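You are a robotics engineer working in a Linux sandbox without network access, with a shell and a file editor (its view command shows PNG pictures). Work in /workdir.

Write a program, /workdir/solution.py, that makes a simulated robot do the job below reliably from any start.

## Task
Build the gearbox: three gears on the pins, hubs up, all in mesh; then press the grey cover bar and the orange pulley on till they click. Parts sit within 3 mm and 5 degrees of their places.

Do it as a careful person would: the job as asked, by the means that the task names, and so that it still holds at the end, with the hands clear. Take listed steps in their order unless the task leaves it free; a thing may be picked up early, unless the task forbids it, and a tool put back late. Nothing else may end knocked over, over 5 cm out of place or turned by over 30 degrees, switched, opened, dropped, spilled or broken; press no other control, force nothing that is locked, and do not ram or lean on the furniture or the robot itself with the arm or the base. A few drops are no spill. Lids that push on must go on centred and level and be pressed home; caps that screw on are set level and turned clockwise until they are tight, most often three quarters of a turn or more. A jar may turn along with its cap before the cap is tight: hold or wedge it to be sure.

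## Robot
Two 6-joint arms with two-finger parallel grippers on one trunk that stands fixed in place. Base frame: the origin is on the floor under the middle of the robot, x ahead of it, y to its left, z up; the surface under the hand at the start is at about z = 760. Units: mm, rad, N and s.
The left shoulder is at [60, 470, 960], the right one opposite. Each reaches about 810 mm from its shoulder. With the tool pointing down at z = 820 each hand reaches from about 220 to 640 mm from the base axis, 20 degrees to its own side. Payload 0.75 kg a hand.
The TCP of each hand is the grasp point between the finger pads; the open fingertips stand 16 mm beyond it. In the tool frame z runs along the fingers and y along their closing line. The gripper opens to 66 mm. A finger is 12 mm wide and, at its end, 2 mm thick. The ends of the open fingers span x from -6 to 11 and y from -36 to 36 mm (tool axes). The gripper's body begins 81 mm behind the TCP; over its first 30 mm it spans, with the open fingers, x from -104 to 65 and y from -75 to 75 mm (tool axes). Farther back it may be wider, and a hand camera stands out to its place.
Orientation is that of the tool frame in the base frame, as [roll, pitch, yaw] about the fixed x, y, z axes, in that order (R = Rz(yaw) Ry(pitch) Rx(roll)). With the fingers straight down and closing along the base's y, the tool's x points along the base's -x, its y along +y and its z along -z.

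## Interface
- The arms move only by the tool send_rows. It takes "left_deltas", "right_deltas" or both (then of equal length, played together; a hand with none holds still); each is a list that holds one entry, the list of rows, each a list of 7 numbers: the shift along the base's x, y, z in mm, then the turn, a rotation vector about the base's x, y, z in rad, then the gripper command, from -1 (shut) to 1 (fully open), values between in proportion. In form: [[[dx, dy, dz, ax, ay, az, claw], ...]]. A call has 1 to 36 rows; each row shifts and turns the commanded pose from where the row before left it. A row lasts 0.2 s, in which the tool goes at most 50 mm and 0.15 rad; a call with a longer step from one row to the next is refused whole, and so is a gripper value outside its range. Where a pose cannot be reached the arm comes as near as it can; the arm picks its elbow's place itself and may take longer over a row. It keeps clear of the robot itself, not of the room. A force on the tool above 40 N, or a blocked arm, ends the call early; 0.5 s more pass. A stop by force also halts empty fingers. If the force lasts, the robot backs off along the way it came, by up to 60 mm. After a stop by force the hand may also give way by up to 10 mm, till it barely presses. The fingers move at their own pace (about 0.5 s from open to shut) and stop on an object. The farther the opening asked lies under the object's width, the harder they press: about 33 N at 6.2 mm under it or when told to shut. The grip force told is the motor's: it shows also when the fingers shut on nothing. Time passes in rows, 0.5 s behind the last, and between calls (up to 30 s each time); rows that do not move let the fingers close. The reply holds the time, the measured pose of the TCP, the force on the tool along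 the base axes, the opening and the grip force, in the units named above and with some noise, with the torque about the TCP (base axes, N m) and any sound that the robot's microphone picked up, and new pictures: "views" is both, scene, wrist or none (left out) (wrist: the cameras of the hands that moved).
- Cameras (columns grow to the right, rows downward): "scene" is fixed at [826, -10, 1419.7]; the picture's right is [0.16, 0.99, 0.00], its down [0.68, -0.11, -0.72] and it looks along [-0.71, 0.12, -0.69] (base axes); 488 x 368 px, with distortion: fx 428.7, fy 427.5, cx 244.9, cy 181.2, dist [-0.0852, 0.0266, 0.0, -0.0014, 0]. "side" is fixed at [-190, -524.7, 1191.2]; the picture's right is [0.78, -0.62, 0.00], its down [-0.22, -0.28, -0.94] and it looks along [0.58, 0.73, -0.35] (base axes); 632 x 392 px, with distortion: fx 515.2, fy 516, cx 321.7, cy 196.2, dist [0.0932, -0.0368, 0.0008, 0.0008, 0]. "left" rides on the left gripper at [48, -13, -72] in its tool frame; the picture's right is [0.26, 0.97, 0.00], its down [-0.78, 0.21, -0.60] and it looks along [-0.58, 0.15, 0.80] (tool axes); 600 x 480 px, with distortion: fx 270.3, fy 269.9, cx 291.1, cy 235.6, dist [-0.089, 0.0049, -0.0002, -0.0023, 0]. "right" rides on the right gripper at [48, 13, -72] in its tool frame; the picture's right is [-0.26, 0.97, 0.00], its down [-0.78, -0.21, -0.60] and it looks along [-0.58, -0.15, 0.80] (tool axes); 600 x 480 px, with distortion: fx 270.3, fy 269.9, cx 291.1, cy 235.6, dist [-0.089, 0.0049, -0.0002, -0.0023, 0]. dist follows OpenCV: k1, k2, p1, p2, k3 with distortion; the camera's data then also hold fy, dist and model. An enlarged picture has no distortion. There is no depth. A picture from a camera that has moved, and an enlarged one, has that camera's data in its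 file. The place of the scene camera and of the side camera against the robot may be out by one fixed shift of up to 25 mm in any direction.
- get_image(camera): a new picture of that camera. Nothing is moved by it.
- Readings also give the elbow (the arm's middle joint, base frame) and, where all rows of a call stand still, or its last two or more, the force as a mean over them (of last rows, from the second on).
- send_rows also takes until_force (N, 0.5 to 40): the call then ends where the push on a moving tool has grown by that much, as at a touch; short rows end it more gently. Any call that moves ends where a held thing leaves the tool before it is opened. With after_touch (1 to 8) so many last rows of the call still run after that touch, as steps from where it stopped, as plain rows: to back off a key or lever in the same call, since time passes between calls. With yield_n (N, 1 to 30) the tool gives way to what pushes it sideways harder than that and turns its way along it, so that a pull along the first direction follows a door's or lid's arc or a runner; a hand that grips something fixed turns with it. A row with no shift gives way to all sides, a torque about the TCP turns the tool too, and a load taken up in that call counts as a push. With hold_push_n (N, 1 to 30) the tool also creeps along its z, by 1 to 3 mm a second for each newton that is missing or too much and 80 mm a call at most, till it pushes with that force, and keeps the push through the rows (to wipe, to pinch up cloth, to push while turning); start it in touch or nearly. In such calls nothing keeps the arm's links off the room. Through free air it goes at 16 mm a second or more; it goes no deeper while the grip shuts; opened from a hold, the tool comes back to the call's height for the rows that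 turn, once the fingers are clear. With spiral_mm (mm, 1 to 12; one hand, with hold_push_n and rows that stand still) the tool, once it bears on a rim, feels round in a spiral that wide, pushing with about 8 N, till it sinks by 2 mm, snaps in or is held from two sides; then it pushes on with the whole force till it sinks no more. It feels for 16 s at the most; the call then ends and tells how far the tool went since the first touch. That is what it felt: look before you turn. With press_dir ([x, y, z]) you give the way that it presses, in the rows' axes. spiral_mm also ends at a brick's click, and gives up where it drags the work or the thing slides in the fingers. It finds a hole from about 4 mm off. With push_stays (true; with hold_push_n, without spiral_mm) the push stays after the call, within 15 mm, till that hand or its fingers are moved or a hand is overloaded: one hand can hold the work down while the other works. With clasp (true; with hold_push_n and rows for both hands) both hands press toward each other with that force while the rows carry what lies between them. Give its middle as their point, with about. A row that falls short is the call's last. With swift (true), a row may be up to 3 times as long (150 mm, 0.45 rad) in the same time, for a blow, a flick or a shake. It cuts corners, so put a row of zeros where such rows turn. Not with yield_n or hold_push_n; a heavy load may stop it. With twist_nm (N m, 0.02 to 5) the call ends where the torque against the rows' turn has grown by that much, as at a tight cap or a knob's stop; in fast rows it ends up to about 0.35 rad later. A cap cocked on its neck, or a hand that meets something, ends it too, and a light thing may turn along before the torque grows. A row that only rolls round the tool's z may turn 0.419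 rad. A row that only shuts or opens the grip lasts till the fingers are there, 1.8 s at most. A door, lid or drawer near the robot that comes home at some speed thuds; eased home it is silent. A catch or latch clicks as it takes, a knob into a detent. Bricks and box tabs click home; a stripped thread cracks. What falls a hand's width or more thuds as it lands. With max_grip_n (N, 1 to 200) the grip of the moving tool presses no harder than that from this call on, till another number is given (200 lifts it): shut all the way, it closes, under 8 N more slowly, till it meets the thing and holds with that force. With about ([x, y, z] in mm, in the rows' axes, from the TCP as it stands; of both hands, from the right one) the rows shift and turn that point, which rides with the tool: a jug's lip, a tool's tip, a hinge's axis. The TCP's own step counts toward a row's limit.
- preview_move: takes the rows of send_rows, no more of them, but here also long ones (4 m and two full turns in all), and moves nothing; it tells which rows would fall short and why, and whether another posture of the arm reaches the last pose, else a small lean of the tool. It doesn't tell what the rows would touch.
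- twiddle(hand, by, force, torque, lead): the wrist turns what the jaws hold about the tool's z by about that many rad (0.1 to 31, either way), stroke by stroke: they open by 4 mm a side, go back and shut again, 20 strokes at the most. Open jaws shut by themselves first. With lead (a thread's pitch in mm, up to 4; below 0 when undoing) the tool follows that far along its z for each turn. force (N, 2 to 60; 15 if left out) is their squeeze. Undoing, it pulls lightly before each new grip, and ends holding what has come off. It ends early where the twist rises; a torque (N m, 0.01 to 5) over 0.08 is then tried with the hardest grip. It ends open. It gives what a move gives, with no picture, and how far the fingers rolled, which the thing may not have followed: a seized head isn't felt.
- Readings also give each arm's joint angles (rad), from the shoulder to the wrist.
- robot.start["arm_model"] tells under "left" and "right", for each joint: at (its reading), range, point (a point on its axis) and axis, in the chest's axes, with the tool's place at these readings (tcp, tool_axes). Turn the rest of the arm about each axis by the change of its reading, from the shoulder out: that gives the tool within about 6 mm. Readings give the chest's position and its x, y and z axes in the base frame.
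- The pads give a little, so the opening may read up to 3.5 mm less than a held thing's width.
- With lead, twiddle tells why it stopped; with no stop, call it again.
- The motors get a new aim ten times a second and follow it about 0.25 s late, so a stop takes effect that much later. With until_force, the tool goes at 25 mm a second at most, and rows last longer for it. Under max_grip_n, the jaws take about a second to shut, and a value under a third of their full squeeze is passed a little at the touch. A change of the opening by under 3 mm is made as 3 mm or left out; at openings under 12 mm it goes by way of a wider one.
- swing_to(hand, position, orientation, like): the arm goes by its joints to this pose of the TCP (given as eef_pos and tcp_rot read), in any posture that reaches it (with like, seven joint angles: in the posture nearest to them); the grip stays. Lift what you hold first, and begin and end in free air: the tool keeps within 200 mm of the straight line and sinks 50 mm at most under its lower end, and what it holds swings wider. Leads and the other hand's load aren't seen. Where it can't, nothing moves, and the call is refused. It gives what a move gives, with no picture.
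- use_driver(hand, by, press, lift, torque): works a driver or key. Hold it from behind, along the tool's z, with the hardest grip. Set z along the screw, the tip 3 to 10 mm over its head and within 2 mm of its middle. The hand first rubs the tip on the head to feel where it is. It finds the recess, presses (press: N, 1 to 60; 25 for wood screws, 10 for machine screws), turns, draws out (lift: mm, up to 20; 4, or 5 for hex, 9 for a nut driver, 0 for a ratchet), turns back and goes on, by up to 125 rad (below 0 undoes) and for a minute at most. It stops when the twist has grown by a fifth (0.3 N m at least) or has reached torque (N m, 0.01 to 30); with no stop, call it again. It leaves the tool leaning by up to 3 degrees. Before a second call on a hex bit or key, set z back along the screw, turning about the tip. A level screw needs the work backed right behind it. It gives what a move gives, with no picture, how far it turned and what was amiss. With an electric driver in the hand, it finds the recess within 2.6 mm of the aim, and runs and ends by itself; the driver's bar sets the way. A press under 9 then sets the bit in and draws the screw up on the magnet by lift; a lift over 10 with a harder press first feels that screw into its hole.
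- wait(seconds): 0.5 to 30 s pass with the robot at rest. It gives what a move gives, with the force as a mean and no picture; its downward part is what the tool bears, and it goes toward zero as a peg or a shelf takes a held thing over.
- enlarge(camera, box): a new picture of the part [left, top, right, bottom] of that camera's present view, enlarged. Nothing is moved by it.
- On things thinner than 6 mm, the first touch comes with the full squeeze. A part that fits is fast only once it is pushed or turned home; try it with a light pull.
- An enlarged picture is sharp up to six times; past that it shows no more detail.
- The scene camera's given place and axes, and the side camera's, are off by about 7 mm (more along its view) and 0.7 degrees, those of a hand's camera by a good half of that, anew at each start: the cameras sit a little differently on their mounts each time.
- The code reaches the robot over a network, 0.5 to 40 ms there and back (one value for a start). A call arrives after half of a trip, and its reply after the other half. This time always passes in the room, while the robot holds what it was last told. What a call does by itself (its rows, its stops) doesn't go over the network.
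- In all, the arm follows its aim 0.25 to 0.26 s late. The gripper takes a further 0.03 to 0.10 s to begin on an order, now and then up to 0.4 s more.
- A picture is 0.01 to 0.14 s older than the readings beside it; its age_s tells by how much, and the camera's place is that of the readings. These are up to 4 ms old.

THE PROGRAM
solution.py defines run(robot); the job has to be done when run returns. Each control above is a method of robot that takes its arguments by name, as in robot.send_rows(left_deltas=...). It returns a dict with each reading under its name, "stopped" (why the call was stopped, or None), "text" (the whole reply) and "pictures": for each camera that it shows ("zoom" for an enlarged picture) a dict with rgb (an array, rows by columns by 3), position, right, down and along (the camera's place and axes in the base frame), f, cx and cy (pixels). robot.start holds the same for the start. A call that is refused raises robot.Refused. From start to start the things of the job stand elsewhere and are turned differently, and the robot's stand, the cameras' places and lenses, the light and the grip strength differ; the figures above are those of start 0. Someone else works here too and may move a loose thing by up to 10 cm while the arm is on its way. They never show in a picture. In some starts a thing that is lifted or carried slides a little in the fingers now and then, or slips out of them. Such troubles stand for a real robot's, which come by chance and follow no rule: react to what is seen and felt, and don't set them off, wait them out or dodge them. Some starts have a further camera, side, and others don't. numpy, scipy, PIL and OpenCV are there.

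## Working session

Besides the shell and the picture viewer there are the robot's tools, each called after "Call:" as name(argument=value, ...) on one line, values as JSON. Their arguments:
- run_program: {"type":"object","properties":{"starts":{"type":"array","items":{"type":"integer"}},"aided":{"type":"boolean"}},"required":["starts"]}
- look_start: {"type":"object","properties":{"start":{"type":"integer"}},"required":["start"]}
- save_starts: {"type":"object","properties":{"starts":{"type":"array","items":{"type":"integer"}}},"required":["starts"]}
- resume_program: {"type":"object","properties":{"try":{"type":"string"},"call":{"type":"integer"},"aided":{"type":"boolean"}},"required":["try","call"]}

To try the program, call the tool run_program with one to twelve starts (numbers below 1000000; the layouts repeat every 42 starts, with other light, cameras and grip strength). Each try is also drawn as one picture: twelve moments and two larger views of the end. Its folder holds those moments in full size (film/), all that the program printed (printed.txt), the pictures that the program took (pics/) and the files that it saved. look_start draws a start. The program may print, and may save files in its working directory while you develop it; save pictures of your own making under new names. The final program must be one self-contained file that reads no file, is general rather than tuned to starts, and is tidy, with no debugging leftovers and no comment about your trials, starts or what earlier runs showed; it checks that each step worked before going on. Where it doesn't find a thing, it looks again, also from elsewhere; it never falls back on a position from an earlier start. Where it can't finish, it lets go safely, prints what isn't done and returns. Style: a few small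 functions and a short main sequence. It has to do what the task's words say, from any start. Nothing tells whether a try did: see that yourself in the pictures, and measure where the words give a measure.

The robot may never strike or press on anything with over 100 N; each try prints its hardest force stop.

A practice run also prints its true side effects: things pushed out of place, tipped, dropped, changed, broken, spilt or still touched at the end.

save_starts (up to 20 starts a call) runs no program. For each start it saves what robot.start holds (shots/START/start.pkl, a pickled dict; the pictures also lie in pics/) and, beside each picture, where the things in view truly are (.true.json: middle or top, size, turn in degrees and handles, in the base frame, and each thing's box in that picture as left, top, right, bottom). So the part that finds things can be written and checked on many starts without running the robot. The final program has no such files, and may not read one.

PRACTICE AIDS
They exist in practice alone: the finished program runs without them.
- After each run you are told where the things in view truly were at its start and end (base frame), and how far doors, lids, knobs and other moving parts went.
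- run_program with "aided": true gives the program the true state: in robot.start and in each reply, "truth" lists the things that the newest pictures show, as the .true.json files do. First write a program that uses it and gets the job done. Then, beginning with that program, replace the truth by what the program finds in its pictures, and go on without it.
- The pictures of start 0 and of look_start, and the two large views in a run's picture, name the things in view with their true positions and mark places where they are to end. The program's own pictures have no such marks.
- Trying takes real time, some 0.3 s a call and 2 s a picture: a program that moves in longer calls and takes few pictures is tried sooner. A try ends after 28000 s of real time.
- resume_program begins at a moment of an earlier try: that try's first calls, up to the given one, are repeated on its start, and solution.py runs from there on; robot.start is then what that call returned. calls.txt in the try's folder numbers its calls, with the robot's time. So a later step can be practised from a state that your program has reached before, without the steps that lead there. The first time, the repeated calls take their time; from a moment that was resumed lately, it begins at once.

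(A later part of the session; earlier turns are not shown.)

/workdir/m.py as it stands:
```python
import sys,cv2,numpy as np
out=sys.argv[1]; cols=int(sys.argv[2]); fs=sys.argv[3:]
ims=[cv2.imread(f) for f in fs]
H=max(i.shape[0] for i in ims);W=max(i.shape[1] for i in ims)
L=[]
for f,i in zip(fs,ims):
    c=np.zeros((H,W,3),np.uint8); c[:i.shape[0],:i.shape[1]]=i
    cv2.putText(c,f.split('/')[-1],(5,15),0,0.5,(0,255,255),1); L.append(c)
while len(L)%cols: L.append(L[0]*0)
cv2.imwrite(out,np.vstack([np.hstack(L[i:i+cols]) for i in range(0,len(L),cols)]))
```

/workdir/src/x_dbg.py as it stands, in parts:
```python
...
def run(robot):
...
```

Call:
run_program(starts=[1,2,3,4], aided=true)

```text
start 1: the program ran to its end; ended at 632 s after 453 calls; force stops 0; side effects: gear cover is still touched; gear cover does not stay where it was left; picture: runs/023_start1/film.png
truly, at the start (base frame, mm): gearbox base middle [448.0, 96.0, 794.0], turned -85.0 degrees; white gear middle [377.0, 301.0, 768.0], turned -45.0 degrees; red gear middle [353.0, 117.0, 768.0], turned 3.0 degrees; blue gear middle [317.0, 23.0, 776.0], turned 9.0 degrees; cover bar middle [362.0, -139.0, 764.0], turned -153.0 degrees; pulley middle [510.0, -28.0, 766.0], turned -113.0 degrees; test button middle [576.0, 288.0, 780.0], slid to -0.0 (shut 0.0, open 2.0); tester contact spring middle [571.0, 332.0, 785.0], slid to -0.0 (shut 0.0, open 2.0); green practice board middle [545.0, 115.0, 774.0], turned -90.0 degrees; steel board holder middle [545.0, 115.0, 767.0], turned -90.0 degrees; yellow battery tester middle [595.0, 305.0, 774.0], turned -94.0 degrees; white battery charger middle [670.0, 165.0, 777.0], turned -88.0 degrees; yellow bell button middle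 [602.0, 473.0, 779.0], slid to -0.0 (shut 0.0, open 2.0); soldering iron middle [611.0, -6.0, 799.0], turned -90.0 degrees; soldering iron rest middle [610.0, 10.0, 783.0], turned -90.0 degrees; servo dial middle [603.0, 519.0, 790.0], turned to 0.0 degrees (shut 0.0, open 180.0)
truly, at the end (base frame, mm): gearbox base middle [433.0, 110.0, 794.0], turned -79.0 degrees; white gear middle [428.0, 138.0, 800.0], turned -61.0 degrees; red gear middle [433.0, 109.0, 807.0], turned -35.0 degrees; blue gear middle [440.0, 77.0, 822.0], turned 17.0 degrees; cover bar middle [451.0, 126.0, 851.0], turned -79.0 degrees; pulley middle [510.0, -28.0, 766.0], turned -113.0 degrees; green practice board middle [545.0, 115.0, 774.0], turned -90.0 degrees; steel board holder middle [545.0, 115.0, 767.0], turned -90.0 degrees; second bay contact spring middle [627.0, 146.0, 791.0], slid to -0.0 (shut 0.0, open 2.0); first bay contact spring middle [626.0, 180.0, 791.0], slid to -0.0 (shut 0.0, open 2.0); soldering iron rest middle [610.0, 10.0, 783.0], turned -90.0 degrees; test button middle [576.0, 288.0, 780.0], slid to -0.0 (shut 0.0, open 2.0); soldering iron middle [611.0, -6.0, 799.0], turned -90.0 degrees; white battery charger middle [670.0, 165.0, 777.0], turned -88.0 degrees; yellow battery tester middle [595.0, 305.0, 774.0], turned -94.0 degrees; tester contact spring middle [571.0, 332.0, 785.0], slid to -0.0 (shut 0.0, open 2.0)
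truly, parts that move: test button slides from 0 (shut) to 2 (open) mm: -0 at the start, -0 to -0 on the way, -0 at the end; tester contact spring slides from 0 (shut) to 2 (open) mm: -0 at the start, -0 to -0 on the way, -0 at the end; yellow bell button slides from 0 (shut) to 2 (open) mm: -0 at the start, -0 to -0 on the way, -0 at the end; servo dial turns from 0 (shut) to 180 (open) degrees: 0 at the start, 0 to 0 on the way, 0 at the end; motor switch slides from 0 (shut) to 12 (open) mm: 0 at the start, 0 to 0 on the way, 0 at the end; top desk drawer slides from 0 (shut) to 360 (open) mm: 0 at the start, 0 to 0 on the way, 0 at the end; kitchen scale tare button slides from 0 (shut) to 2 (open) mm: -0 at the start, -0 to -0 on the way, -0 at the end; spray head slides from 0 (shut) to 5 (open) mm: -0 at the start, -0 to -0 on the way, -0 at the end
c47 #16 the base is not where it was
c93 #46 the base is not where it was
c106 #54 the base is not where it was
c246 #139 the red gear does not find its pins
c400 #215 the cover bar is not where it was
c408 #218 heard: thud / stopped in row 15 (left hand): the held thing left the tool
c408 #218 the cover bar is not in the hand
c421 #223 the cover bar is not where it was
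c453 #238 the cover bar is not where it was
not done: the cover bar is not on

start 2: the program ran to its end; ended at 130 s after 104 calls; force stops 0; side effects: gear small is still touched; picture: runs/023_start2/film.png
truly, at the start (base frame, mm): gearbox base middle [394.0, -11.0, 794.0], turned -83.0 degrees; white gear middle [403.0, -151.0, 768.0], turned 153.0 degrees; red gear middle [441.0, 140.0, 768.0], turned 175.0 degrees; blue gear middle [362.0, 132.0, 776.0], turned 119.0 degrees; cover bar middle [258.0, -83.0, 764.0], turned 78.0 degrees; pulley middle [322.0, -233.0, 766.0], turned 144.0 degrees; green practice board middle [495.0, -35.0, 774.0], turned -90.0 degrees; steel board holder middle [495.0, -35.0, 767.0], turned -90.0 degrees; tester contact spring middle [521.0, 182.0, 785.0], slid to -0.0 (shut 0.0, open 2.0); test button middle [526.0, 138.0, 780.0], slid to -0.0 (shut 0.0, open 2.0); soldering iron middle [561.0, -156.0, 799.0], turned -90.0 degrees; yellow battery tester middle [545.0, 155.0, 774.0], turned -94.0 degrees; soldering iron rest middle [560.0, -140.0, 783.0], turned -90.0 degrees
truly, at the end (base frame, mm): gearbox base middle [394.0, -11.0, 794.0], turned -83.0 degrees; white gear middle [288.0, -3.0, 877.0], turned 164.0 degrees; red gear middle [441.0, 140.0, 768.0], turned 175.0 degrees; blue gear middle [362.0, 132.0, 776.0], turned 119.0 degrees; cover bar middle [258.0, -83.0, 764.0], turned 78.0 degrees; pulley middle [322.0, -233.0, 766.0], turned 144.0 degrees; green practice board middle [495.0, -35.0, 774.0], turned -90.0 degrees; steel board holder middle [495.0, -35.0, 767.0], turned -90.0 degrees; test button middle [526.0, 138.0, 780.0], slid to -0.0 (shut 0.0, open 2.0);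 tester contact spring middle [521.0, 182.0, 785.0], slid to -0.0 (shut 0.0, open 2.0); yellow battery tester middle [545.0, 155.0, 774.0], turned -94.0 degrees; soldering iron rest middle [560.0, -140.0, 783.0], turned -90.0 degrees; soldering iron middle [561.0, -156.0, 799.0], turned -90.0 degrees; white battery charger middle [620.0, 15.0, 777.0], turned -88.0 degrees; servo dial middle [553.0, 369.0, 790.0], turned to 0.0 degrees (shut 0.0, open 180.0); board power switch middle [541.0, 457.0, 782.0], slid to 0.0 (shut 0.0, open 12.0)
truly, parts that move: tester contact spring slides from 0 (shut) to 2 (open) mm: -0 at the start, -0 to -0 on the way, -0 at the end; test button slides from 0 (shut) to 2 (open) mm: -0 at the start, -0 to -0 on the way, -0 at the end; servo dial turns from 0 (shut) to 180 (open) degrees: 0 at the start, 0 to 0 on the way, 0 at the end; board power switch slides from 0 (shut) to 12 (open) mm: 0 at the start, 0 to 0 on the way, 0 at the end; yellow bell button slides from 0 (shut) to 2 (open) mm: -0 at the start, -0 to -0 on the way, -0 at the end; top desk drawer slides from 0 (shut) to 360 (open) mm: 0 at the start, 0 to 0 on the way, 0 at the end
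c48 #18 the base is not where it was
c62 #28 the base is not where it was
c76 #38 the base is not where it was
c90 #48 the base is not where it was
c104 #58 the base is not where it was
not done: the white gear is not on

start 3: the program ran to its end; ended at 125 s after 107 calls; force stops 0; side effects: gear small is still touched; picture: runs/023_start3/film.png
truly, at the start (base frame, mm): gearbox base middle [367.0, 21.0, 794.0], turned -108.0 degrees; white gear middle [509.0, -100.0, 768.0], turned 180.0 degrees; red gear middle [352.0, -115.0, 768.0], turned -164.0 degrees; blue gear middle [403.0, 182.0, 776.0], turned 63.0 degrees; cover bar middle [505.0, 159.0, 764.0], turned -75.0 degrees; pulley middle [476.0, 33.0, 766.0], turned -151.0 degrees; soldering iron middle [611.0, -106.0, 799.0], turned -90.0 degrees; green practice board middle [545.0, 15.0, 774.0], turned -90.0 degrees; soldering iron rest middle [610.0, -90.0, 783.0], turned -90.0 degrees; steel board holder middle [545.0, 15.0, 767.0], turned -90.0 degrees; test button middle [576.0, 188.0, 780.0], slid to -0.0 (shut 0.0, open 2.0); tester contact spring middle [571.0, 232.0, 785.0], slid to -0.0 (shut 0.0, open 2.0); first bay contact spring middle [626.0, 80.0, 791.0], slid to -0.0 (shut 0.0, open 2.0); yellow battery tester middle [595.0, 205.0, 774.0], turned -94.0 degrees; soldering iron lead middle [723.0, -234.0, 766.0]; kitchen scale tare button middle [574.0, -475.0, 779.0], slid to -0.0 (shut 0.0, open 2.0)
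truly, at the end (base frame, mm): gearbox base middle [367.0, 21.0, 794.0], turned -108.0 degrees; white gear middle [369.0, 61.0, 851.0], turned -168.0 degrees; red gear middle [352.0, -115.0, 768.0], turned -164.0 degrees; blue gear middle [403.0, 182.0, 776.0], turned 63.0 degrees; cover bar middle [505.0, 159.0, 764.0], turned -75.0 degrees; pulley middle [476.0, 33.0, 766.0], turned -151.0 degrees; green practice board middle [545.0, 15.0, 774.0], turned -90.0 degrees; steel board holder middle [545.0, 15.0, 767.0], turned -90.0 degrees; test button middle [576.0, 188.0, 780.0], slid to -0.0 (shut 0.0, open 2.0); first bay contact spring middle [626.0, 80.0, 791.0], slid to -0.0 (shut 0.0, open 2.0); tester contact spring middle [571.0, 232.0, 785.0], slid to -0.0 (shut 0.0, open 2.0); yellow battery tester middle [595.0, 205.0, 774.0], turned -94.0 degrees; soldering iron rest middle [610.0, -90.0, 783.0], turned -90.0 degrees; white battery charger middle [670.0, 65.0, 777.0], turned -88.0 degrees; soldering iron middle [611.0, -106.0, 799.0], turned -90.0 degrees; servo dial middle [603.0, 419.0, 790.0], turned to 0.0 degrees (shut 0.0, open 180.0)
truly, parts that move: test button slides from 0 (shut) to 2 (open) mm: -0 at the start, -0 to -0 on the way, -0 at the end; tester contact spring slides from 0 (shut) to 2 (open) mm: -0 at the start, -0 to -0 on the way, -0 at the end; first bay contact spring slides from 0 (shut) to 2 (open) mm: -0 at the start, -0 to -0 on the way, -0 at the end; kitchen scale tare button slides from 0 (shut) to 2 (open) mm: -0 at the start, -0 to -0 on the way, -0 at the end; servo dial turns from 0 (shut) to 180 (open) degrees: 0 at the start, 0 to 0 on the way, 0 at the end; yellow bell button slides from 0 (shut) to 2 (open)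 mm: -0 at the start, -0 to -0 on the way, -0 at the end; motor switch slides from 0 (shut) to 12 (open) mm: 0 at the start, 0 to 0 on the way, 0 at the end; board power switch slides from 0 (shut) to 12 (open) mm: 0 at the start, 0 to 0 on the way, 0 at the end
c47 #16 the base is not where it was
c62 #25 the base is not where it was
c77 #34 the base is not where it was
c92 #43 the base is not where it was
c107 #52 the base is not where it was
not done: the white gear is not on

start 4: the program ran to its end; ended at 754 s after 607 calls; force stops 0; side effects: gear large is still touched; picture: runs/023_start4/film.png
truly, at the start (base frame, mm): gearbox base middle [375.0, -24.0, 794.0], turned -88.0 degrees; white gear middle [319.0, -261.0, 768.0], turned 123.0 degrees; red gear middle [458.0, 176.0, 768.0], turned 175.0 degrees; blue gear middle [425.0, -180.0, 776.0], turned 87.0 degrees; cover bar middle [294.0, -101.0, 764.0], turned -86.0 degrees; pulley middle [298.0, 129.0, 766.0], turned 112.0 degrees; green practice board middle [495.0, -35.0, 774.0], turned -90.0 degrees; steel board holder middle [495.0, -35.0, 767.0], turned -90.0 degrees; soldering iron middle [561.0, -156.0, 799.0], turned -90.0 degrees; soldering iron rest middle [560.0, -140.0, 783.0], turned -90.0 degrees; test button middle [526.0, 138.0, 780.0], slid to -0.0 (shut 0.0, open 2.0); yellow battery tester middle [545.0, 155.0, 774.0], turned -94.0 degrees; white battery charger middle [620.0, 15.0, 777.0], turned -88.0 degrees; yellow bell button middle [552.0, 323.0, 779.0], slid to -0.0 (shut 0.0, open 2.0); servo dial middle [553.0, 369.0, 790.0], turned to 0.0 degrees (shut 0.0, open 180.0); yellow propeller middle [650.0, 270.0, 806.0], turned to -0.0 degrees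 (shut 0.0, open 360.0)
truly, at the end (base frame, mm): gearbox base middle [376.0, -24.0, 794.0], turned -88.0 degrees; white gear middle [375.0, 4.0, 800.0], turned 142.0 degrees; red gear middle [376.0, -25.0, 807.0], turned 164.0 degrees; blue gear middle [371.0, -62.0, 840.0], turned 104.0 degrees; cover bar middle [294.0, -101.0, 764.0], turned -86.0 degrees; pulley middle [298.0, 129.0, 766.0], turned 112.0 degrees; green practice board middle [495.0, -35.0, 774.0], turned -90.0 degrees; steel board holder middle [495.0, -35.0, 767.0], turned -90.0 degrees; soldering iron rest middle [560.0, -140.0, 783.0], turned -90.0 degrees; soldering iron middle [561.0, -156.0, 799.0], turned -90.0 degrees; test button middle [526.0, 138.0, 780.0], slid to -0.0 (shut 0.0, open 2.0); white battery charger middle [620.0, 15.0, 777.0], turned -88.0 degrees; yellow battery tester middle [545.0, 155.0, 774.0], turned -94.0 degrees; servo dial middle [553.0, 369.0, 790.0], turned to 0.0 degrees (shut 0.0, open 180.0); motor switch middle [543.0, 419.0, 782.0], slid to 0.0 (shut 0.0, open 12.0); yellow bell button middle [552.0, 323.0, 779.0], slid to -0.0 (shut 0.0, open 2.0)
truly, parts that move: test button slides from 0 (shut) to 2 (open) mm: -0 at the start, -0 to -0 on the way, -0 at the end; yellow bell button slides from 0 (shut) to 2 (open) mm: -0 at the start, -0 to -0 on the way, -0 at the end; servo dial turns from 0 (shut) to 180 (open) degrees: 0 at the start, 0 to 0 on the way, 0 at the end; yellow propeller turns from 0 (shut) to 360 (open) degrees: -0 at the start, -0 to -0 on the way, -0 at the end; motor switch slides from 0 (shut) to 12 (open) mm: 0 at the start, 0 to 0 on the way, 0 at the end; top desk drawer slides from 0 (shut) to 360 (open) mm: 0 at the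 start, 0 to 0 on the way, 0 at the end; board power switch slides from 0 (shut) to 12 (open) mm: 0 at the start, 0 to 0 on the way, 0 at the end; tester contact spring slides from 0 (shut) to 2 (open) mm: -0 at the start, -0 to -0 on the way, -0 at the end
c96 #41 the base is not where it was
c111 #51 the base is not where it was
c251 #135 the blue gear does not find its pins
c340 #193 the blue gear does not find its pins
c429 #251 the blue gear does not find its pins
c518 #309 the blue gear does not find its pins
c607 #367 the blue gear does not find its pins
not done: the blue gear is not on
```

```bash
cd /workdir; head -22 runs/023_start2/log.txt | cut -c1-150; echo; head -18 runs/023_start3/log.txt | cut -c1-150; cat > mv.sh <<'E'
#!/bin/sh
# mv.sh run[_start] cols scale n...
d=$(ls -d runs/$1*|head -1);c=$2;s=$3;shift 3;f=""
for n in "$@"; do f="$f $d/d$(printf %03d $n).jpg"; done
python3 m.py v/a.png $c $f && python3 -c "
import cv2;i=cv2.imread('v/a.png');cv2.imwrite('v/a.png',cv2.resize(i,None,fx=$s,fy=$s,interpolation=cv2.INTER_AREA))"
E
./mv.sh 023_start2 3 1 1 14 15; cp v/a.png v/b.png;  ./mv.sh 023_start3 3 1 12 14 16; python3 -c "
import cv2,numpy as np;cv2.imwrite('v/a.png',np.vstack([cv2.imread('v/b.png'),cv2.imread('v/a.png')]))"
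```

```text
c3 #-1 fingers 370 0.93 [-1.7 -0.9 23.3] q 
c6 #-1 fingers 370 0.98 [-1.  -0.8 19.2] q 
c27 #8 plan white gear right 0.3 0.0 q 0.78 0.68 0.72 0.87 0.97 0.91 0.99 0.98
c34 #10 pick 28.0 [ -7.3   2.1 -31.1] [-0.2  1.   3.7] q 0.96 0.95
c36 #11 pick 6 [ 0.6 -0.4 -6. ] [-1.2 -0.2  1.6] q 0.89
c38 #12 pick 0 [-0.4 -0.   0.7] [-1.1 -1.1  1.6] q 0.80
c48 #18 trouble: the base is not where it was q 0.65 0.22 0.30 0.18 0.22 0.15
c62 #28 trouble: the base is not where it was q 0.92 0.99 0.98 0.24 0.16 0.30 0.15 0.19
c76 #38 trouble: the base is not where it was q 0.93 0.98 0.98 0.23 0.30 0.17 0.14 0.19
c90 #48 trouble: the base is not where it was q 0.93 0.98 0.98 0.23 0.18 0.26 0.25 0.20
c104 #58 trouble: the base is not where it was q 0.91 0.98 0.98 0.23 0.29 0.17 0.15 0.20

c3 #-1 fingers 370 0.98 [ 3.4 -1.5 16.3] q 
c6 #-1 fingers 370 0.98 [ 4.5  1.3 17.3] q 
c27 #8 plan white gear right 0.3 0.0 q 0.69 0.20 0.79 0.93 0.95 0.90 0.99 0.99
c34 #10 pick 28.0 [ -3.2   8.  -28.6] [-2.7 -1.5  2. ] q 0.95 0.96
c36 #11 pick 6 [-2.9  0.2 -7.4] [-2.4 -2.6  1.7] q 0.91
c38 #12 pick 0 [0.3 0.2 0.7] [-1.8 -2.6  2.5] q 0.80
c47 #16 trouble: the base is not where it was q 0.68 0.78 0.69 0.00
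c62 #25 trouble: the base is not where it was q 0.79 0.95 0.88 1.00 0.99 0.80 0.70 0.00
c77 #34 trouble: the base is not where it was q 0.79 0.95 0.87 1.00 0.99 0.81 0.70 0.00
c92 #43 trouble: the base is not where it was q 0.78 0.95 0.85 1.00 0.99 0.82 0.69 0.00
c107 #52 trouble: the base is not where it was q 0.80 0.95 0.86 1.00 0.99 0.82 0.68 0.00
```

View /workdir/v/a.png

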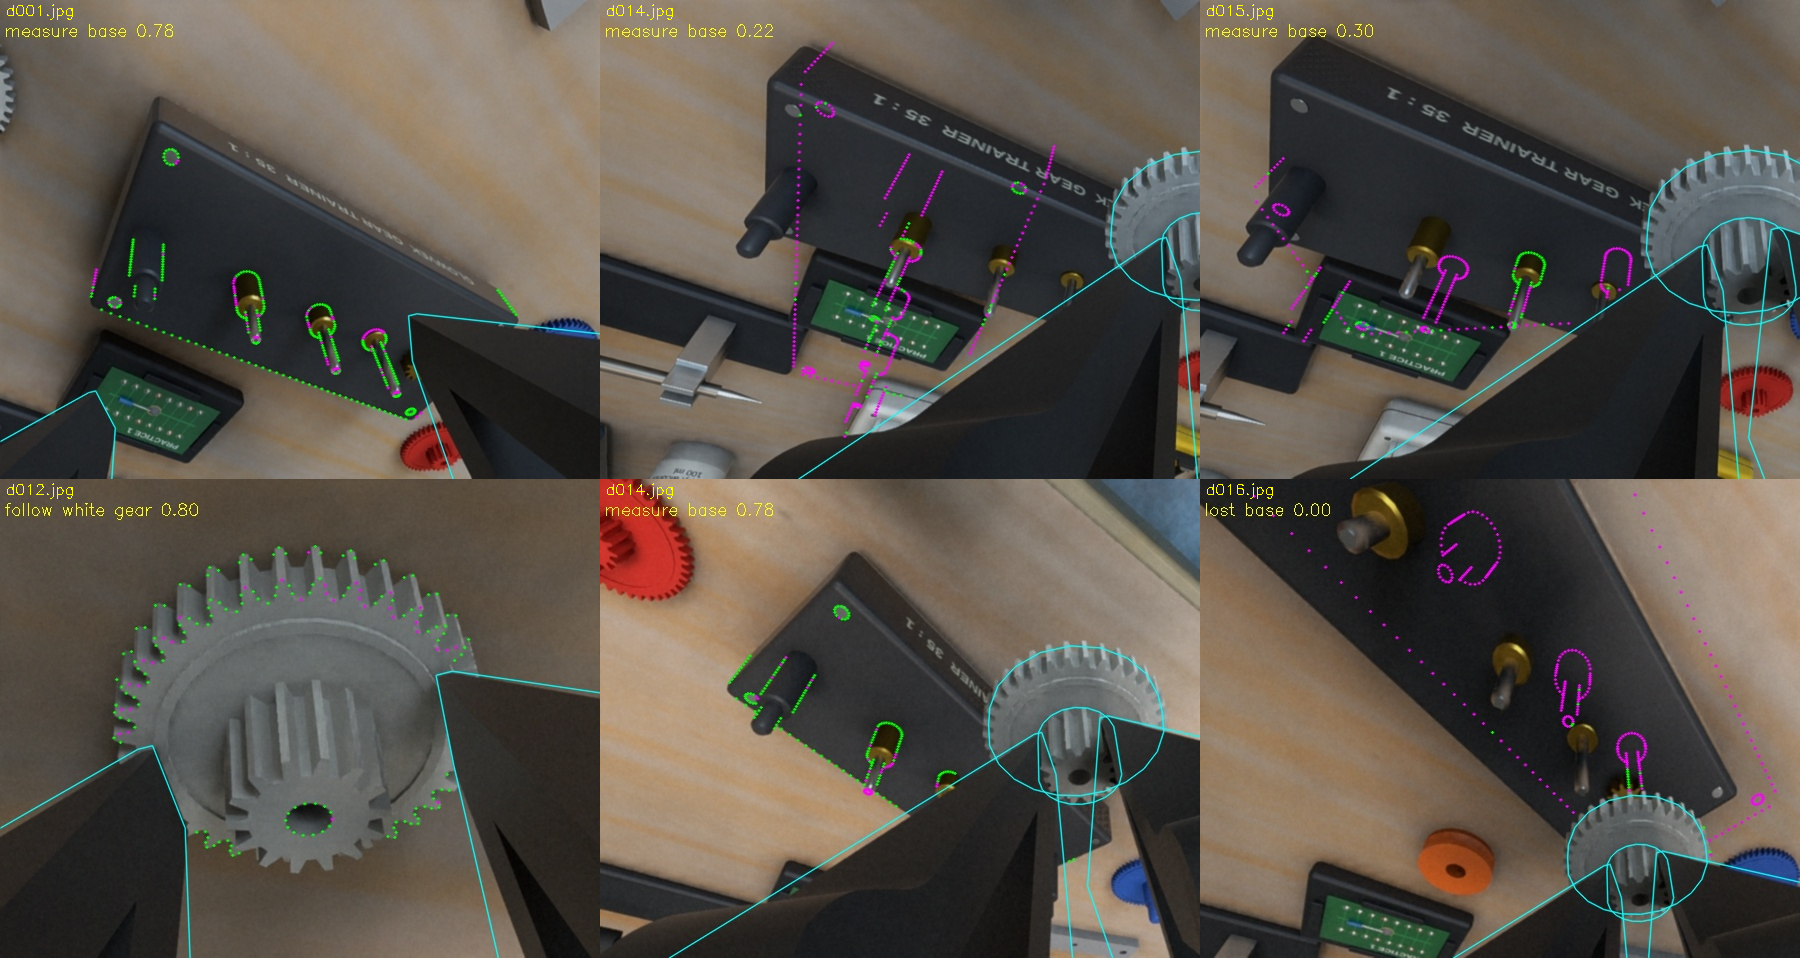

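```bash
cd /workdir && sed -n '3,62p' runs/023_start4/log.txt | cut -c1-135
```

```text
c27 #8 plan white gear right 0.1 0.0 q 0.77 0.17 0.82 0.87 0.87 0.93 0.97 0.95
c34 #10 pick 28.0 [ -4.1   2.4 -35.1] [-0.7  0.4  2.7] q 0.90 0.90
c36 #11 pick 6 [-0.9  1.  -6. ] [-0.3  0.4  2.5] q 0.91
c38 #12 pick 0 [-0.8 -0.2 -0.6] [-0.3  0.9  3.1] q 0.93
c47 #16 watch rel [-5.6 -2.  48.4] [-0.9  0.6] yaw 122.6 F [-0.9  0.   2.6] q 0.92 0.70 0.80 0.77
c50 #18 watch rel [-2.1  1.2 39.5] [-0.5  0.7] yaw 123.1 F [-0.7  0.5  1.2] q 0.85 0.68
c53 #20 watch rel [ 1.   0.  39.5] [ 0.  -0.1] yaw 122.7 F [0.2 1.4 2.1] q 0.81 0.71
c56 #22 watch rel [ 0.   0.4 27.3] [ 0.2 -0.3] yaw 122.6 F [-0.2  2.3  2.7] q 0.86 0.75
c59 #24 watch rel [-0.4  0.2 13. ] [ 0.4 -0.2] yaw 122.6 F [0.7 1.8 2.4] q 0.89 0.74
c62 #26 watch rel [-0.4  0.4  1.2] [0.8 0.3] yaw 122.9 F [1.4 1.8 4.2] q 0.94 0.71
c62 #26 rest [1.4 1.8 4.2] q 
c69 #28 placed white gear [ 0.34 -0.45  0.97] [-0.32 -0.2   2.55] q 0.77 0.93
c76 #33 plan red gear left 0.3 0.0 q 0.84 0.90 0.92 0.96 0.95
c83 #35 pick 28.0 [ -3.6   5.1 -29.4] [-1.   0.2  1.5] q 0.94 0.95
c85 #36 pick 6 [-3.4  0.3 -7.5] [-1.   0.5  2.4] q 0.95
c87 #37 pick 0 [ 0.5 -0.1  0.2] [-1.2  1.2  2.1] q 0.96
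c96 #41 trouble: the base is not where it was q 0.92 0.69 0.98 0.00
c111 #51 trouble: the base is not where it was q 0.90 0.96 0.95 0.32 0.24 0.32 0.14 0.31
c123 #58 watch rel [-8.1  1.2 43.1] [-1.8 -2.1] yaw 72.2 F [ 1.  -2.   3.1] q 0.86 0.91 0.97 0.95 0.72 0.97 0.47
c126 #60 watch rel [ 2.8  3.3 40.4] [2.9 2.4] yaw 74.2 F [0.6 0.4 2.4] q 0.92 0.75
c129 #62 watch rel [ 0.9 -1.  29.1] [-2.4 -2.6] yaw 73.5 F [ 1.9 -1.7  2.7] q 0.90 0.65
c132 #64 watch rel [-0.1 -0.3 19. ] [-1.2  0.4] yaw 74.1 F [ 1.1 -1.   2.2] q 0.93 0.76
c135 #66 watch rel [-0.1 -0.6  5.1] [-1.4  0.6] yaw 74.3 F [ 1.3 -0.2  2.6] q 0.75 0.76
c138 #68 watch rel [ 0.1 -0.5  1.8] [-1.4  1. ] yaw 74.4 F [0.1 0.6 6.3] q 0.70 0.71
c138 #68 rest [0.1 0.6 6.3] q 
c145 #70 placed red gear [-0.47 -0.28  0.91] [ 0.02 -0.04  0.86] q 0.83 0.87
c153 #75 plan blue gear right 0.0 0.0 q 0.43 0.89 0.90 0.97 0.95
c160 #77 pick 44.0 [ -1.2  -0.1 -46. ] [1.  1.7 1.3] q 0.92 0.94
c162 #78 pick 6 [-0.5  0.  -6.8] [0.9 1.4 2.1] q 0.91
c164 #79 pick 0 [0.6 0.  0.5] [0.8 0.  2. ] q 0.91
c173 #83 watch rel [-5.1 -2.4 33.8] [-0.7  2.3] yaw 107.7 F [2.2 3.3 0.9] q 0.92 0.80 0.93 0.87
c176 #85 watch rel [-0.6 -0.4 32.4] [0.2 1. ] yaw 108.2 F [0.3 1.6 2.1] q 0.92 0.88
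c179 #87 watch rel [ 0.3  0.9 22.5] [-0.3 -0.3] yaw 107.9 F [-0.1  1.4  2.7] q 0.94 0.85
c182 #89 watch rel [ 0.  -0.2 21. ] [ 0.4 -0.2] yaw 108.1 F [-1.1 -0.1 12.7] q 0.88 0.88
c185 #91 watch rel [-4.7 -0.4 21.7] [-0.6  0.9] yaw 108.1 F [-4.6 -5.6 -0.5] q 0.93 0.92
c188 #93 watch rel [-0.3  0.1 21.8] [ 0.4 -0.4] yaw 107.9 F [-3.3 -3.9 13.3] q 0.90 0.82
c191 #95 watch rel [-3.5 -0.  22.2] [-0.4  0.5] yaw 107.9 F [-2.8 -2.4 -0.6] q 0.93 0.85
c194 #97 watch rel [-0.5 -0.2 21.7] [-0.1 -0.6] yaw 108.0 F [-1.4 -0.6 14.8] q 0.93 0.82
c197 #99 watch rel [-4.1 -0.1 21.9] [-1.6  0.3] yaw 107.9 F [-2.3 -3.  -1. ] q 0.94 0.79
c200 #101 watch rel [-0.8 -0.  21.5] [ 0.3 -0.4] yaw 108.1 F [-2.6 -2.8 15.3] q 0.93 0.85
c203 #103 watch rel [-4.1 -0.2 22. ] [-0.4  0.7] yaw 108.1 F [-1.9 -1.8  0.3] q 0.91 0.82
c206 #105 watch rel [-0.6  0.9 21.7] [-0.3 -0.3] yaw 108.0 F [-3.7 -2.7 14.1] q 0.90 0.77
c209 #107 watch rel [-4.1  0.7 21.8] [-1.2  0.4] yaw 107.9 F [-2.  -1.4 -0.6] q 0.92 0.79
c212 #109 watch rel [-0.1 -0.  21.3] [ 0.1 -0.4] yaw 108.0 F [-1.2 -0.7 14.1] q 0.91 0.85
c215 #111 watch rel [-4.2  0.2 21.3] [-1.3  0.2] yaw 108.0 F [-2.1 -1.  -0.9] q 0.91 0.79
c218 #113 watch rel [-0.7 -0.1 20.8] [ 0.2 -0. ] yaw 108.2 F [-2.5 -1.3 13.2] q 0.92 0.86
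c221 #115 watch rel [-5.8 -0.2 21.6] [-1.1  1.5] yaw 108.2 F [-4.5 -5.2 -0.6] q 0.92 0.82
c224 #117 watch rel [-0.3  0.4 20.9] [-0.1 -0.1] yaw 108.1 F [-0.6 -0.3 15.2] q 0.90 0.85
c227 #119 watch rel [-4.8  0.2 21.6] [-1.1  1.2] yaw 108.1 F [-2.2 -2.1 -0.9] q 0.92 0.89
c230 #121 watch rel [-0.7  0.6 21.4] [-0.2  0.2] yaw 108.0 F [-1.3 -2.6 14.2] q 0.92 0.84
c233 #123 watch rel [-4.6  0.7 21.7] [-1.3  0.9] yaw 107.9 F [-3.2 -4.8 -0.3] q 0.89 0.89
c236 #125 watch rel [-0.5 -0.  21.3] [0.2 0.2] yaw 108.0 F [-3.1 -3.  14. ] q 0.92 0.83
c239 #127 watch rel [-4.9  0.5 21.3] [-1.5  1.1] yaw 108.1 F [-4.5 -5.  -0.1] q 0.90 0.83
c242 #129 watch rel [-0.6  0.3 20.9] [-0.2 -0.1] yaw 108.1 F [-2.8 -1.8 14.2] q 0.95 0.89
c245 #131 watch rel [-4.3  0.2 21.3] [-1.1  0.9] yaw 108.1 F [-2.8 -2.  -0.1] q 0.91 0.86
c248 #133 watch rel [-0.8 -0.  21. ] [0.2 0.1] yaw 108.3 F [-2.4 -2.8 13. ] q 0.93 0.91
c251 #135 watch rel [-5.4  0.2 21.5] [-1.2  1.1] yaw 108.3 F [-4.5 -5.4 -1.4] q 0.94 0.81
c251 #135 trouble: the blue gear does not find its pins q 
c262 #141 watch rel [-5.5 -3.4 35.8] [-1.4  1.3] yaw 108.3 F [1.9 2.2 0.9] q 0.87 0.97 0.95 0.77 0.95 0.90
c265 #143 watch rel [ 0.2 -1.5 33. ] [0.6 1. ] yaw 108.3 F [0.9 1.  2.7] q 0.93 0.77
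```

```bash
cd /workdir && sed -n '3,200p' runs/023_start1/log.txt | cut -c1-135
```

```text
c25 #7 plan white gear left 0.0 0.0 q 0.82 0.77 0.85 0.88 0.88 0.94 0.99 0.96
c32 #9 pick 28.0 [  1.4   2.3 -31.9] [-1.   0.7  3.5] q 0.96 0.96
c34 #10 pick 6 [-2.2 -0.1 -7.8] [ 1.2 -0.6  2.6] q 0.96
c36 #11 pick 0 [ 0.9 -0.9  1.6] [-0.1 -0.3  2.7] q 0.92
c38 #12 pick 0 [-0.7  0.2 -1.1] [1.3 0.9 3. ] q 0.95
c47 #16 trouble: the base is not where it was q 0.80 0.71 0.81 0.00
c60 #24 watch rel [-9.4 -2.9 42.6] [1.7 1.4] yaw 87.1 F [ 4.6 -4.4  0.7] q 0.83 0.90 0.92 1.00 0.96 0.72 0.78 0.72
c63 #26 watch rel [-0.7  0.3 44.1] [0.3 0.1] yaw 87.1 F [ 1.1 -1.   2.3] q 0.82 0.86
c66 #28 watch rel [ 0.3 -0.2 36.7] [-0.3  0.9] yaw 86.9 F [ 0.8 -0.9  2.4] q 0.83 0.96
c69 #30 watch rel [ 1.3  1.1 32.3] [2.5 1. ] yaw 86.8 F [ 3.1 -2.7 10.3] q 0.74 0.93
c72 #32 watch rel [-6.9  0.  33.1] [4.3 2.6] yaw 87.0 F [-1.7  2.4 -2.9] q 0.77 0.83
c75 #34 watch rel [-0.1  0.5 27.5] [ 0.1 -0.2] yaw 87.2 F [-0.2  0.5  2.5] q 0.74 0.93
c78 #36 watch rel [ 0.   0.5 14.4] [-0.7  0.8] yaw 86.9 F [ 1.6 -0.8  2.5] q 0.77 0.84
c81 #38 watch rel [ 0.4 -0.   3.2] [-1.   0.8] yaw 86.9 F [1.6 0.3 7.7] q 0.74 0.81
c82 #38 said the left tool went since the first touch: [-0.4, 0.3, -0.1] q 
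c84 #40 watch rel [ 0.1 -0.2  3. ] [-1.6  1.3] yaw 86.1 F [ 7.4 -3.9  6.6] q 0.68 0.73
c87 #42 watch rel [ 0.1 -0.2  3. ] [-1.4  1.4] yaw 86.2 F [ 4.3 -2.7  8.4] q 0.68 0.73
c88 #42 said the left tool went since the first touch: [-0.2, 0.3, 0.0] q 
c90 #44 watch rel [-0.  -0.2  3. ] [-1.8  1.4] yaw 85.6 F [ 6.5 -4.7  6.7] q 0.69 0.77
c93 #46 trouble: the base is not where it was q 0.73 0.00
c106 #54 trouble: the base is not where it was q 0.86 0.88 0.94 1.00 0.97 0.69 0.72 0.00
c119 #62 watch rel [-18.3  -1.2  55.4] [0.3 3.4] yaw 81.2 F [ 1.5 -2.   2. ] q 0.85 0.89 0.93 1.00 0.95 0.72 0.73 0.84
c122 #64 watch rel [-9.4 -0.3 46.2] [ 0.3 -0.4] yaw 81.2 F [0.4 0.1 1.4] q 0.72 0.77
c125 #66 watch rel [-1.6 -1.  35.6] [ 0.1 -1.2] yaw 81.5 F [ 0.8 -1.1  2.9] q 0.75 0.93
c128 #68 watch rel [ 0.   0.1 28.3] [-0.1  1.3] yaw 80.9 F [ 1.4 -1.1  2.6] q 0.76 0.97
c131 #70 watch rel [ 0.1  0.2 13.4] [-0.6  2. ] yaw 80.9 F [ 0.9 -0.6  3. ] q 0.76 0.86
c134 #72 watch rel [ 0.1 -0.3  1.1] [0.1 1. ] yaw 80.9 F [-0.9  2.4  6.2] q 0.80 0.86
c134 #72 rest [-0.9  2.4  6.2] q 
c141 #74 placed white gear [ 0.25 -0.23  1.01] [-0.2   0.13  0.87] q 0.74 0.93
c148 #79 plan red gear left 0.0 1.0 q 0.83 0.88 0.93 1.00 0.96
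c155 #81 pick 28.0 [  0.5   1.9 -30.2] [0.3 0.5 2.2] q 0.95 0.97
c157 #82 pick 6 [-0.4 -0.3 -6.1] [0.3 1.3 2.4] q 0.99
c159 #83 pick 0 [ 0.6 -0.1  0. ] [0.  1.1 1.5] q 0.99
c168 #87 watch rel [-6.4  5.7 53.9] [-5.3  7.6] yaw 33.3 F [ 0.2 -1.8  2.4] q 0.90 0.75 0.92 0.54
c171 #89 watch rel [-1.  -5.2 34.8] [ 1.  -2.5] yaw 31.2 F [ 1.4 -0.1  2.4] q 0.92 0.61
c174 #91 watch rel [ 3.9 -3.8 29.5] [2.2 1.7] yaw 33.2 F [0.9 0.  1.8] q 0.93 0.81
c177 #93 watch rel [ 0.7 -2.6 25.7] [-3.1  0.4] yaw 33.7 F [ 0.9 -0.2  6.9] q 0.91 0.90
c180 #95 watch rel [-6.8 -3.3 26.6] [-1.4  1.7] yaw 33.6 F [-0.7  1.5 -2.7] q 0.96 0.90
c183 #97 watch rel [-0.6  0.1 24.9] [-1.5  1.4] yaw 33.6 F [ 1.8 -0.5  2. ] q 0.90 0.89
c186 #99 watch rel [-8.7 -0.7 26.7] [0.  2.6] yaw 33.5 F [-0.5  2.4 -2.7] q 0.89 0.88
c189 #101 watch rel [-1.3 -0.4 25.5] [-0.6  1.1] yaw 33.5 F [-2.4  2.6  4.5] q 0.92 0.91
c192 #103 watch rel [-5.7 -0.6 30. ] [0.6 2. ] yaw 33.4 F [-2.8  3.3 -2.6] q 0.96 0.90
c195 #105 watch rel [ 1.4  0.9 25.3] [-0.8  0.1] yaw 33.4 F [ 1.5 -0.6  5. ] q 0.93 0.94
c198 #107 watch rel [-7.   0.2 26.3] [0.8 1.4] yaw 33.3 F [-1.   0.1 -3.8] q 0.96 0.88
c201 #109 watch rel [-0.3 -0.  24.6] [0.  0.1] yaw 33.5 F [ 1.7 -1.1  2.1] q 0.93 0.93
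c204 #111 watch rel [-7.  -0.2 29. ] [1.6 1.4] yaw 33.4 F [-1.2  1.8 -2.7] q 0.96 0.86
c207 #113 watch rel [ 0.6  0.6 24.8] [-0.   0.1] yaw 33.6 F [0.3 0.6 3.5] q 0.91 0.89
c210 #115 watch rel [-7.7 -0.2 26. ] [1.7 1.3] yaw 33.6 F [ 0.2  1.2 -3.4] q 0.94 0.92
c213 #117 watch rel [-0.2  0.5 25.4] [0.1 0.3] yaw 33.8 F [ 0.8 -1.   1.5] q 0.93 0.93
c216 #119 watch rel [-7.6  0.  28.7] [1.5 1.5] yaw 33.8 F [ 0.   1.8 -3.7] q 0.91 0.88
c219 #121 watch rel [ 0.2  0.2 24.2] [ 0.3 -0. ] yaw 33.7 F [0.7 0.1 2.6] q 0.91 0.92
c222 #123 watch rel [-4.5  0.2 19.2] [ 4.  -2.8] yaw 34.6 F [-1.1  1.2 -3. ] q 0.91 0.81
c225 #125 watch rel [-0.3 -0.5 31.9] [-2.5  4. ] yaw 36.8 F [ 1.2 -1.   1.8] q 0.95 0.90
c228 #127 watch rel [-6.  -1.4 32.1] [-1.4  4.8] yaw 36.7 F [-0.5  1.6 -2.6] q 0.95 0.88
c231 #129 watch rel [ 0.6  0.4 26.2] [ 1.  -1.5] yaw 36.8 F [1.  0.4 2.1] q 0.91 0.90
c234 #131 watch rel [-7.1  0.  27.6] [ 2.6 -0.3] yaw 36.9 F [-0.1  0.1 -4.1] q 0.92 0.85
c237 #133 watch rel [-0.3  0.7 24.9] [ 0.6 -1.2] yaw 37.1 F [ 2.4 -2.2  2.6] q 0.95 0.91
c240 #135 watch rel [-6.4  0.1 28.9] [ 2.1 -0. ] yaw 37.1 F [-1.1  1.2 -2.9] q 0.94 0.89
c243 #137 watch rel [ 0.3  0.2 24.2] [ 0.4 -0.8] yaw 37.0 F [0.8 0.2 2.7] q 0.91 0.88
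c246 #139 watch rel [-7.1  0.1 24.6] [ 0.9 -2. ] yaw 36.3 F [-1.4  0.8 -3.9] q 0.91 0.69
c246 #139 trouble: the red gear does not find its pins q 
c258 #146 watch rel [-9.5  4.5 59.6] [-4.9  5.8] yaw 37.0 F [ 1.3 -1.5  2.6] q 0.83 0.92 1.00 0.95 0.74 0.95 0.55
c261 #148 watch rel [-1.4 -4.3 39.4] [ 1.5 -3.6] yaw 35.2 F [ 1. -1.  2.] q 0.93 0.57
c264 #150 watch rel [ 3.1 -4.5 31.8] [2.2 1.7] yaw 37.5 F [ 1.1 -1.3  2.9] q 0.92 0.96
c267 #152 watch rel [ 0.1 -1.3 25.5] [-4.   1.6] yaw 37.2 F [1.1 0.  6.5] q 0.90 0.92
c270 #154 watch rel [-6.2 -2.7 27.6] [-2.6  2.8] yaw 37.1 F [-1.4  3.  -3.8] q 0.92 0.92
c273 #156 watch rel [-0.1 -0.1 24.2] [-1.9  0.8] yaw 36.8 F [ 1.8 -1.1  2.5] q 0.93 0.91
c276 #158 watch rel [-8.  -0.4 26.9] [-0.1  2.1] yaw 36.9 F [ 0.1  0.2 -3.2] q 0.92 0.88
c279 #160 watch rel [ 0.2 -0.  23.2] [-0.6  0.5] yaw 37.0 F [1.1 0.4 2. ] q 0.90 0.92
c282 #162 watch rel [-0.1 -0.2  9.1] [-0.9  0.4] yaw 37.0 F [ 2.3 -1.1  2.6] q 0.90 0.91
c285 #164 watch rel [-0.  -0.3  1.3] [-0.9  0.2] yaw 37.0 F [1.3 0.8 6.9] q 0.77 0.85
c285 #164 rest [1.3 0.8 6.9] q 
c292 #166 placed red gear [-0.24 -0.2   0.75] [-0.11  0.13 -2.86] q 0.77 0.86
c298 #170 plan blue gear left 0.1 0.0 q 0.88 0.94 1.00 0.95
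c305 #172 pick 44.0 [ -5.    2.7 -47. ] [ 1.5 -1.4  3.1] q 0.95 0.95
c307 #173 pick 6 [-1.1 -1.1 -7.1] [ 1.7 -1.4  2.5] q 0.93
c309 #174 pick 0 [ 0.9 -0.5  0.6] [ 1.5 -0.8  2.6] q 0.91
c318 #178 watch rel [-7.5 -2.4 35. ] [ 0.6 -0.5] yaw 94.9 F [ 1.1 -1.2  2.9] q 0.96 0.80 0.91 0.76
c321 #180 watch rel [ 0.7 -0.8 31.5] [-0.6 -0.2] yaw 95.2 F [ 0.1 -0.6  3.2] q 0.87 0.90
c324 #182 watch rel [-0.6  0.5 23.5] [0.  0.3] yaw 95.2 F [1.6 0.  1.7] q 0.88 0.85
c327 #184 watch rel [-0.2 -0.2 13.9] [ 0.1 -0.4] yaw 94.9 F [ 1.1 -1.4  2.4] q 0.90 0.83
c330 #186 watch rel [ 0.2 -0.1  1.4] [ 0.  -0.1] yaw 95.0 F [1.6 0.6 6.3] q 0.79 0.84
c330 #186 rest [1.6 0.6 6.3] q 
c337 #188 placed blue gear [-0.43 -0.17  0.47] [-0.18  0.07  1.7 ] q 0.81 0.84
c342 #191 plan cover bar right 0.0 -0.4 q 0.93 1.00 0.96
c349 #193 pick 20.0 [  3.9   2.9 -25.7] [-2.  -1.2  2.8] q 0.97 0.92
c351 #194 pick 6 [ 0.9  0.6 -4.7] [-2.8 -1.9  1.5] q 0.86
c353 #195 pick 0 [-1.8  0.2 -1.4] [0.2 0.5 2.3] q 0.88
c355 #196 pick 0 [-0.2 -0.2  0.8] [-0.2  1.3  2.2] q 0.87
c358 #197 aside [295.   0. 760.] [ -0.  -0. -90.] q 0.96
c362 #198 down [297.51   0.67 760.8 ] [  0.35   0.07 -89.75] [-0.1 -0.5 12.6] q 0.83
c371 #202 plan cover bar left 0.0 -0.5 q 0.93 0.00 0.98 0.96
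c378 #204 pick 20.0 [  0.2   1.3 -20.1] [-0.1 -0.2  2.8] q 0.98 0.94
c380 #205 pick 6 [-1.   0.  -6.4] [ 0.9 -0.8  3.2] q 0.91
c382 #206 pick 0 [ 2.7 -1.8  1.3] [-1.7  5.4  4.8] q 0.93
c384 #207 pick 0 [-0.3  0.8 -0.5] [0.1 2.1 2.9] q 0.93
c397 #213 watch rel [ -6.4 -26.   40.7] [-0.3 13.1] yaw -0.2 F [-4.5  3.9  0.3] q 0.96 0.83 0.70 0.92 0.83 0.69
c400 #215 trouble: the cover bar is not where it was q 0.95 0.00
c408 #218 heard heard: thud / stopped in row 15 (left hand): the held thing left the tool q 0.18 0.94 0.96
c408 #218 trouble: the cover bar is not in the hand q 
c414 #221 plan cover bar left 0.0 -0.6 q 0.92 1.00 0.96
c421 #223 trouble: the cover bar is not where it was q 0.91 0.00
c426 #226 plan cover bar left 0.0 -0.6 q 0.92 0.96 0.96
c433 #228 pick 20.0 [ -0.5   1.4 -24.3] [-1.   0.3  2.1] q 0.98 0.97
c435 #229 pick 6 [ 0.3 -0.1 -5.5] [-1.4  1.6  3.1] q 0.94
c437 #230 pick 0 [-0.  -0.6  0.3] [-2.1  2.3  2.5] q 0.95
c450 #236 watch rel [ -6.8 -25.3  46.9] [-0.  10.7] yaw -0.3 F [ 0.  -0.9  2.1] q 0.95 0.83 0.73 0.97 0.83 0.70
c453 #238 trouble: the cover bar is not where it was q 0.96 0.00
```

```bash
cd /workdir && ./mv.sh 023_start4 3 1 79 88 89; cp v/a.png v/b.png;  ./mv.sh 023_start1 3 1 37 38 87 211 212 213; python3 -c "
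import cv2,numpy as np;cv2.imwrite('v/a.png',np.vstack([cv2.imread('v/b.png'),cv2.imread('v/a.png')]))"
```

```text
(no output)
```

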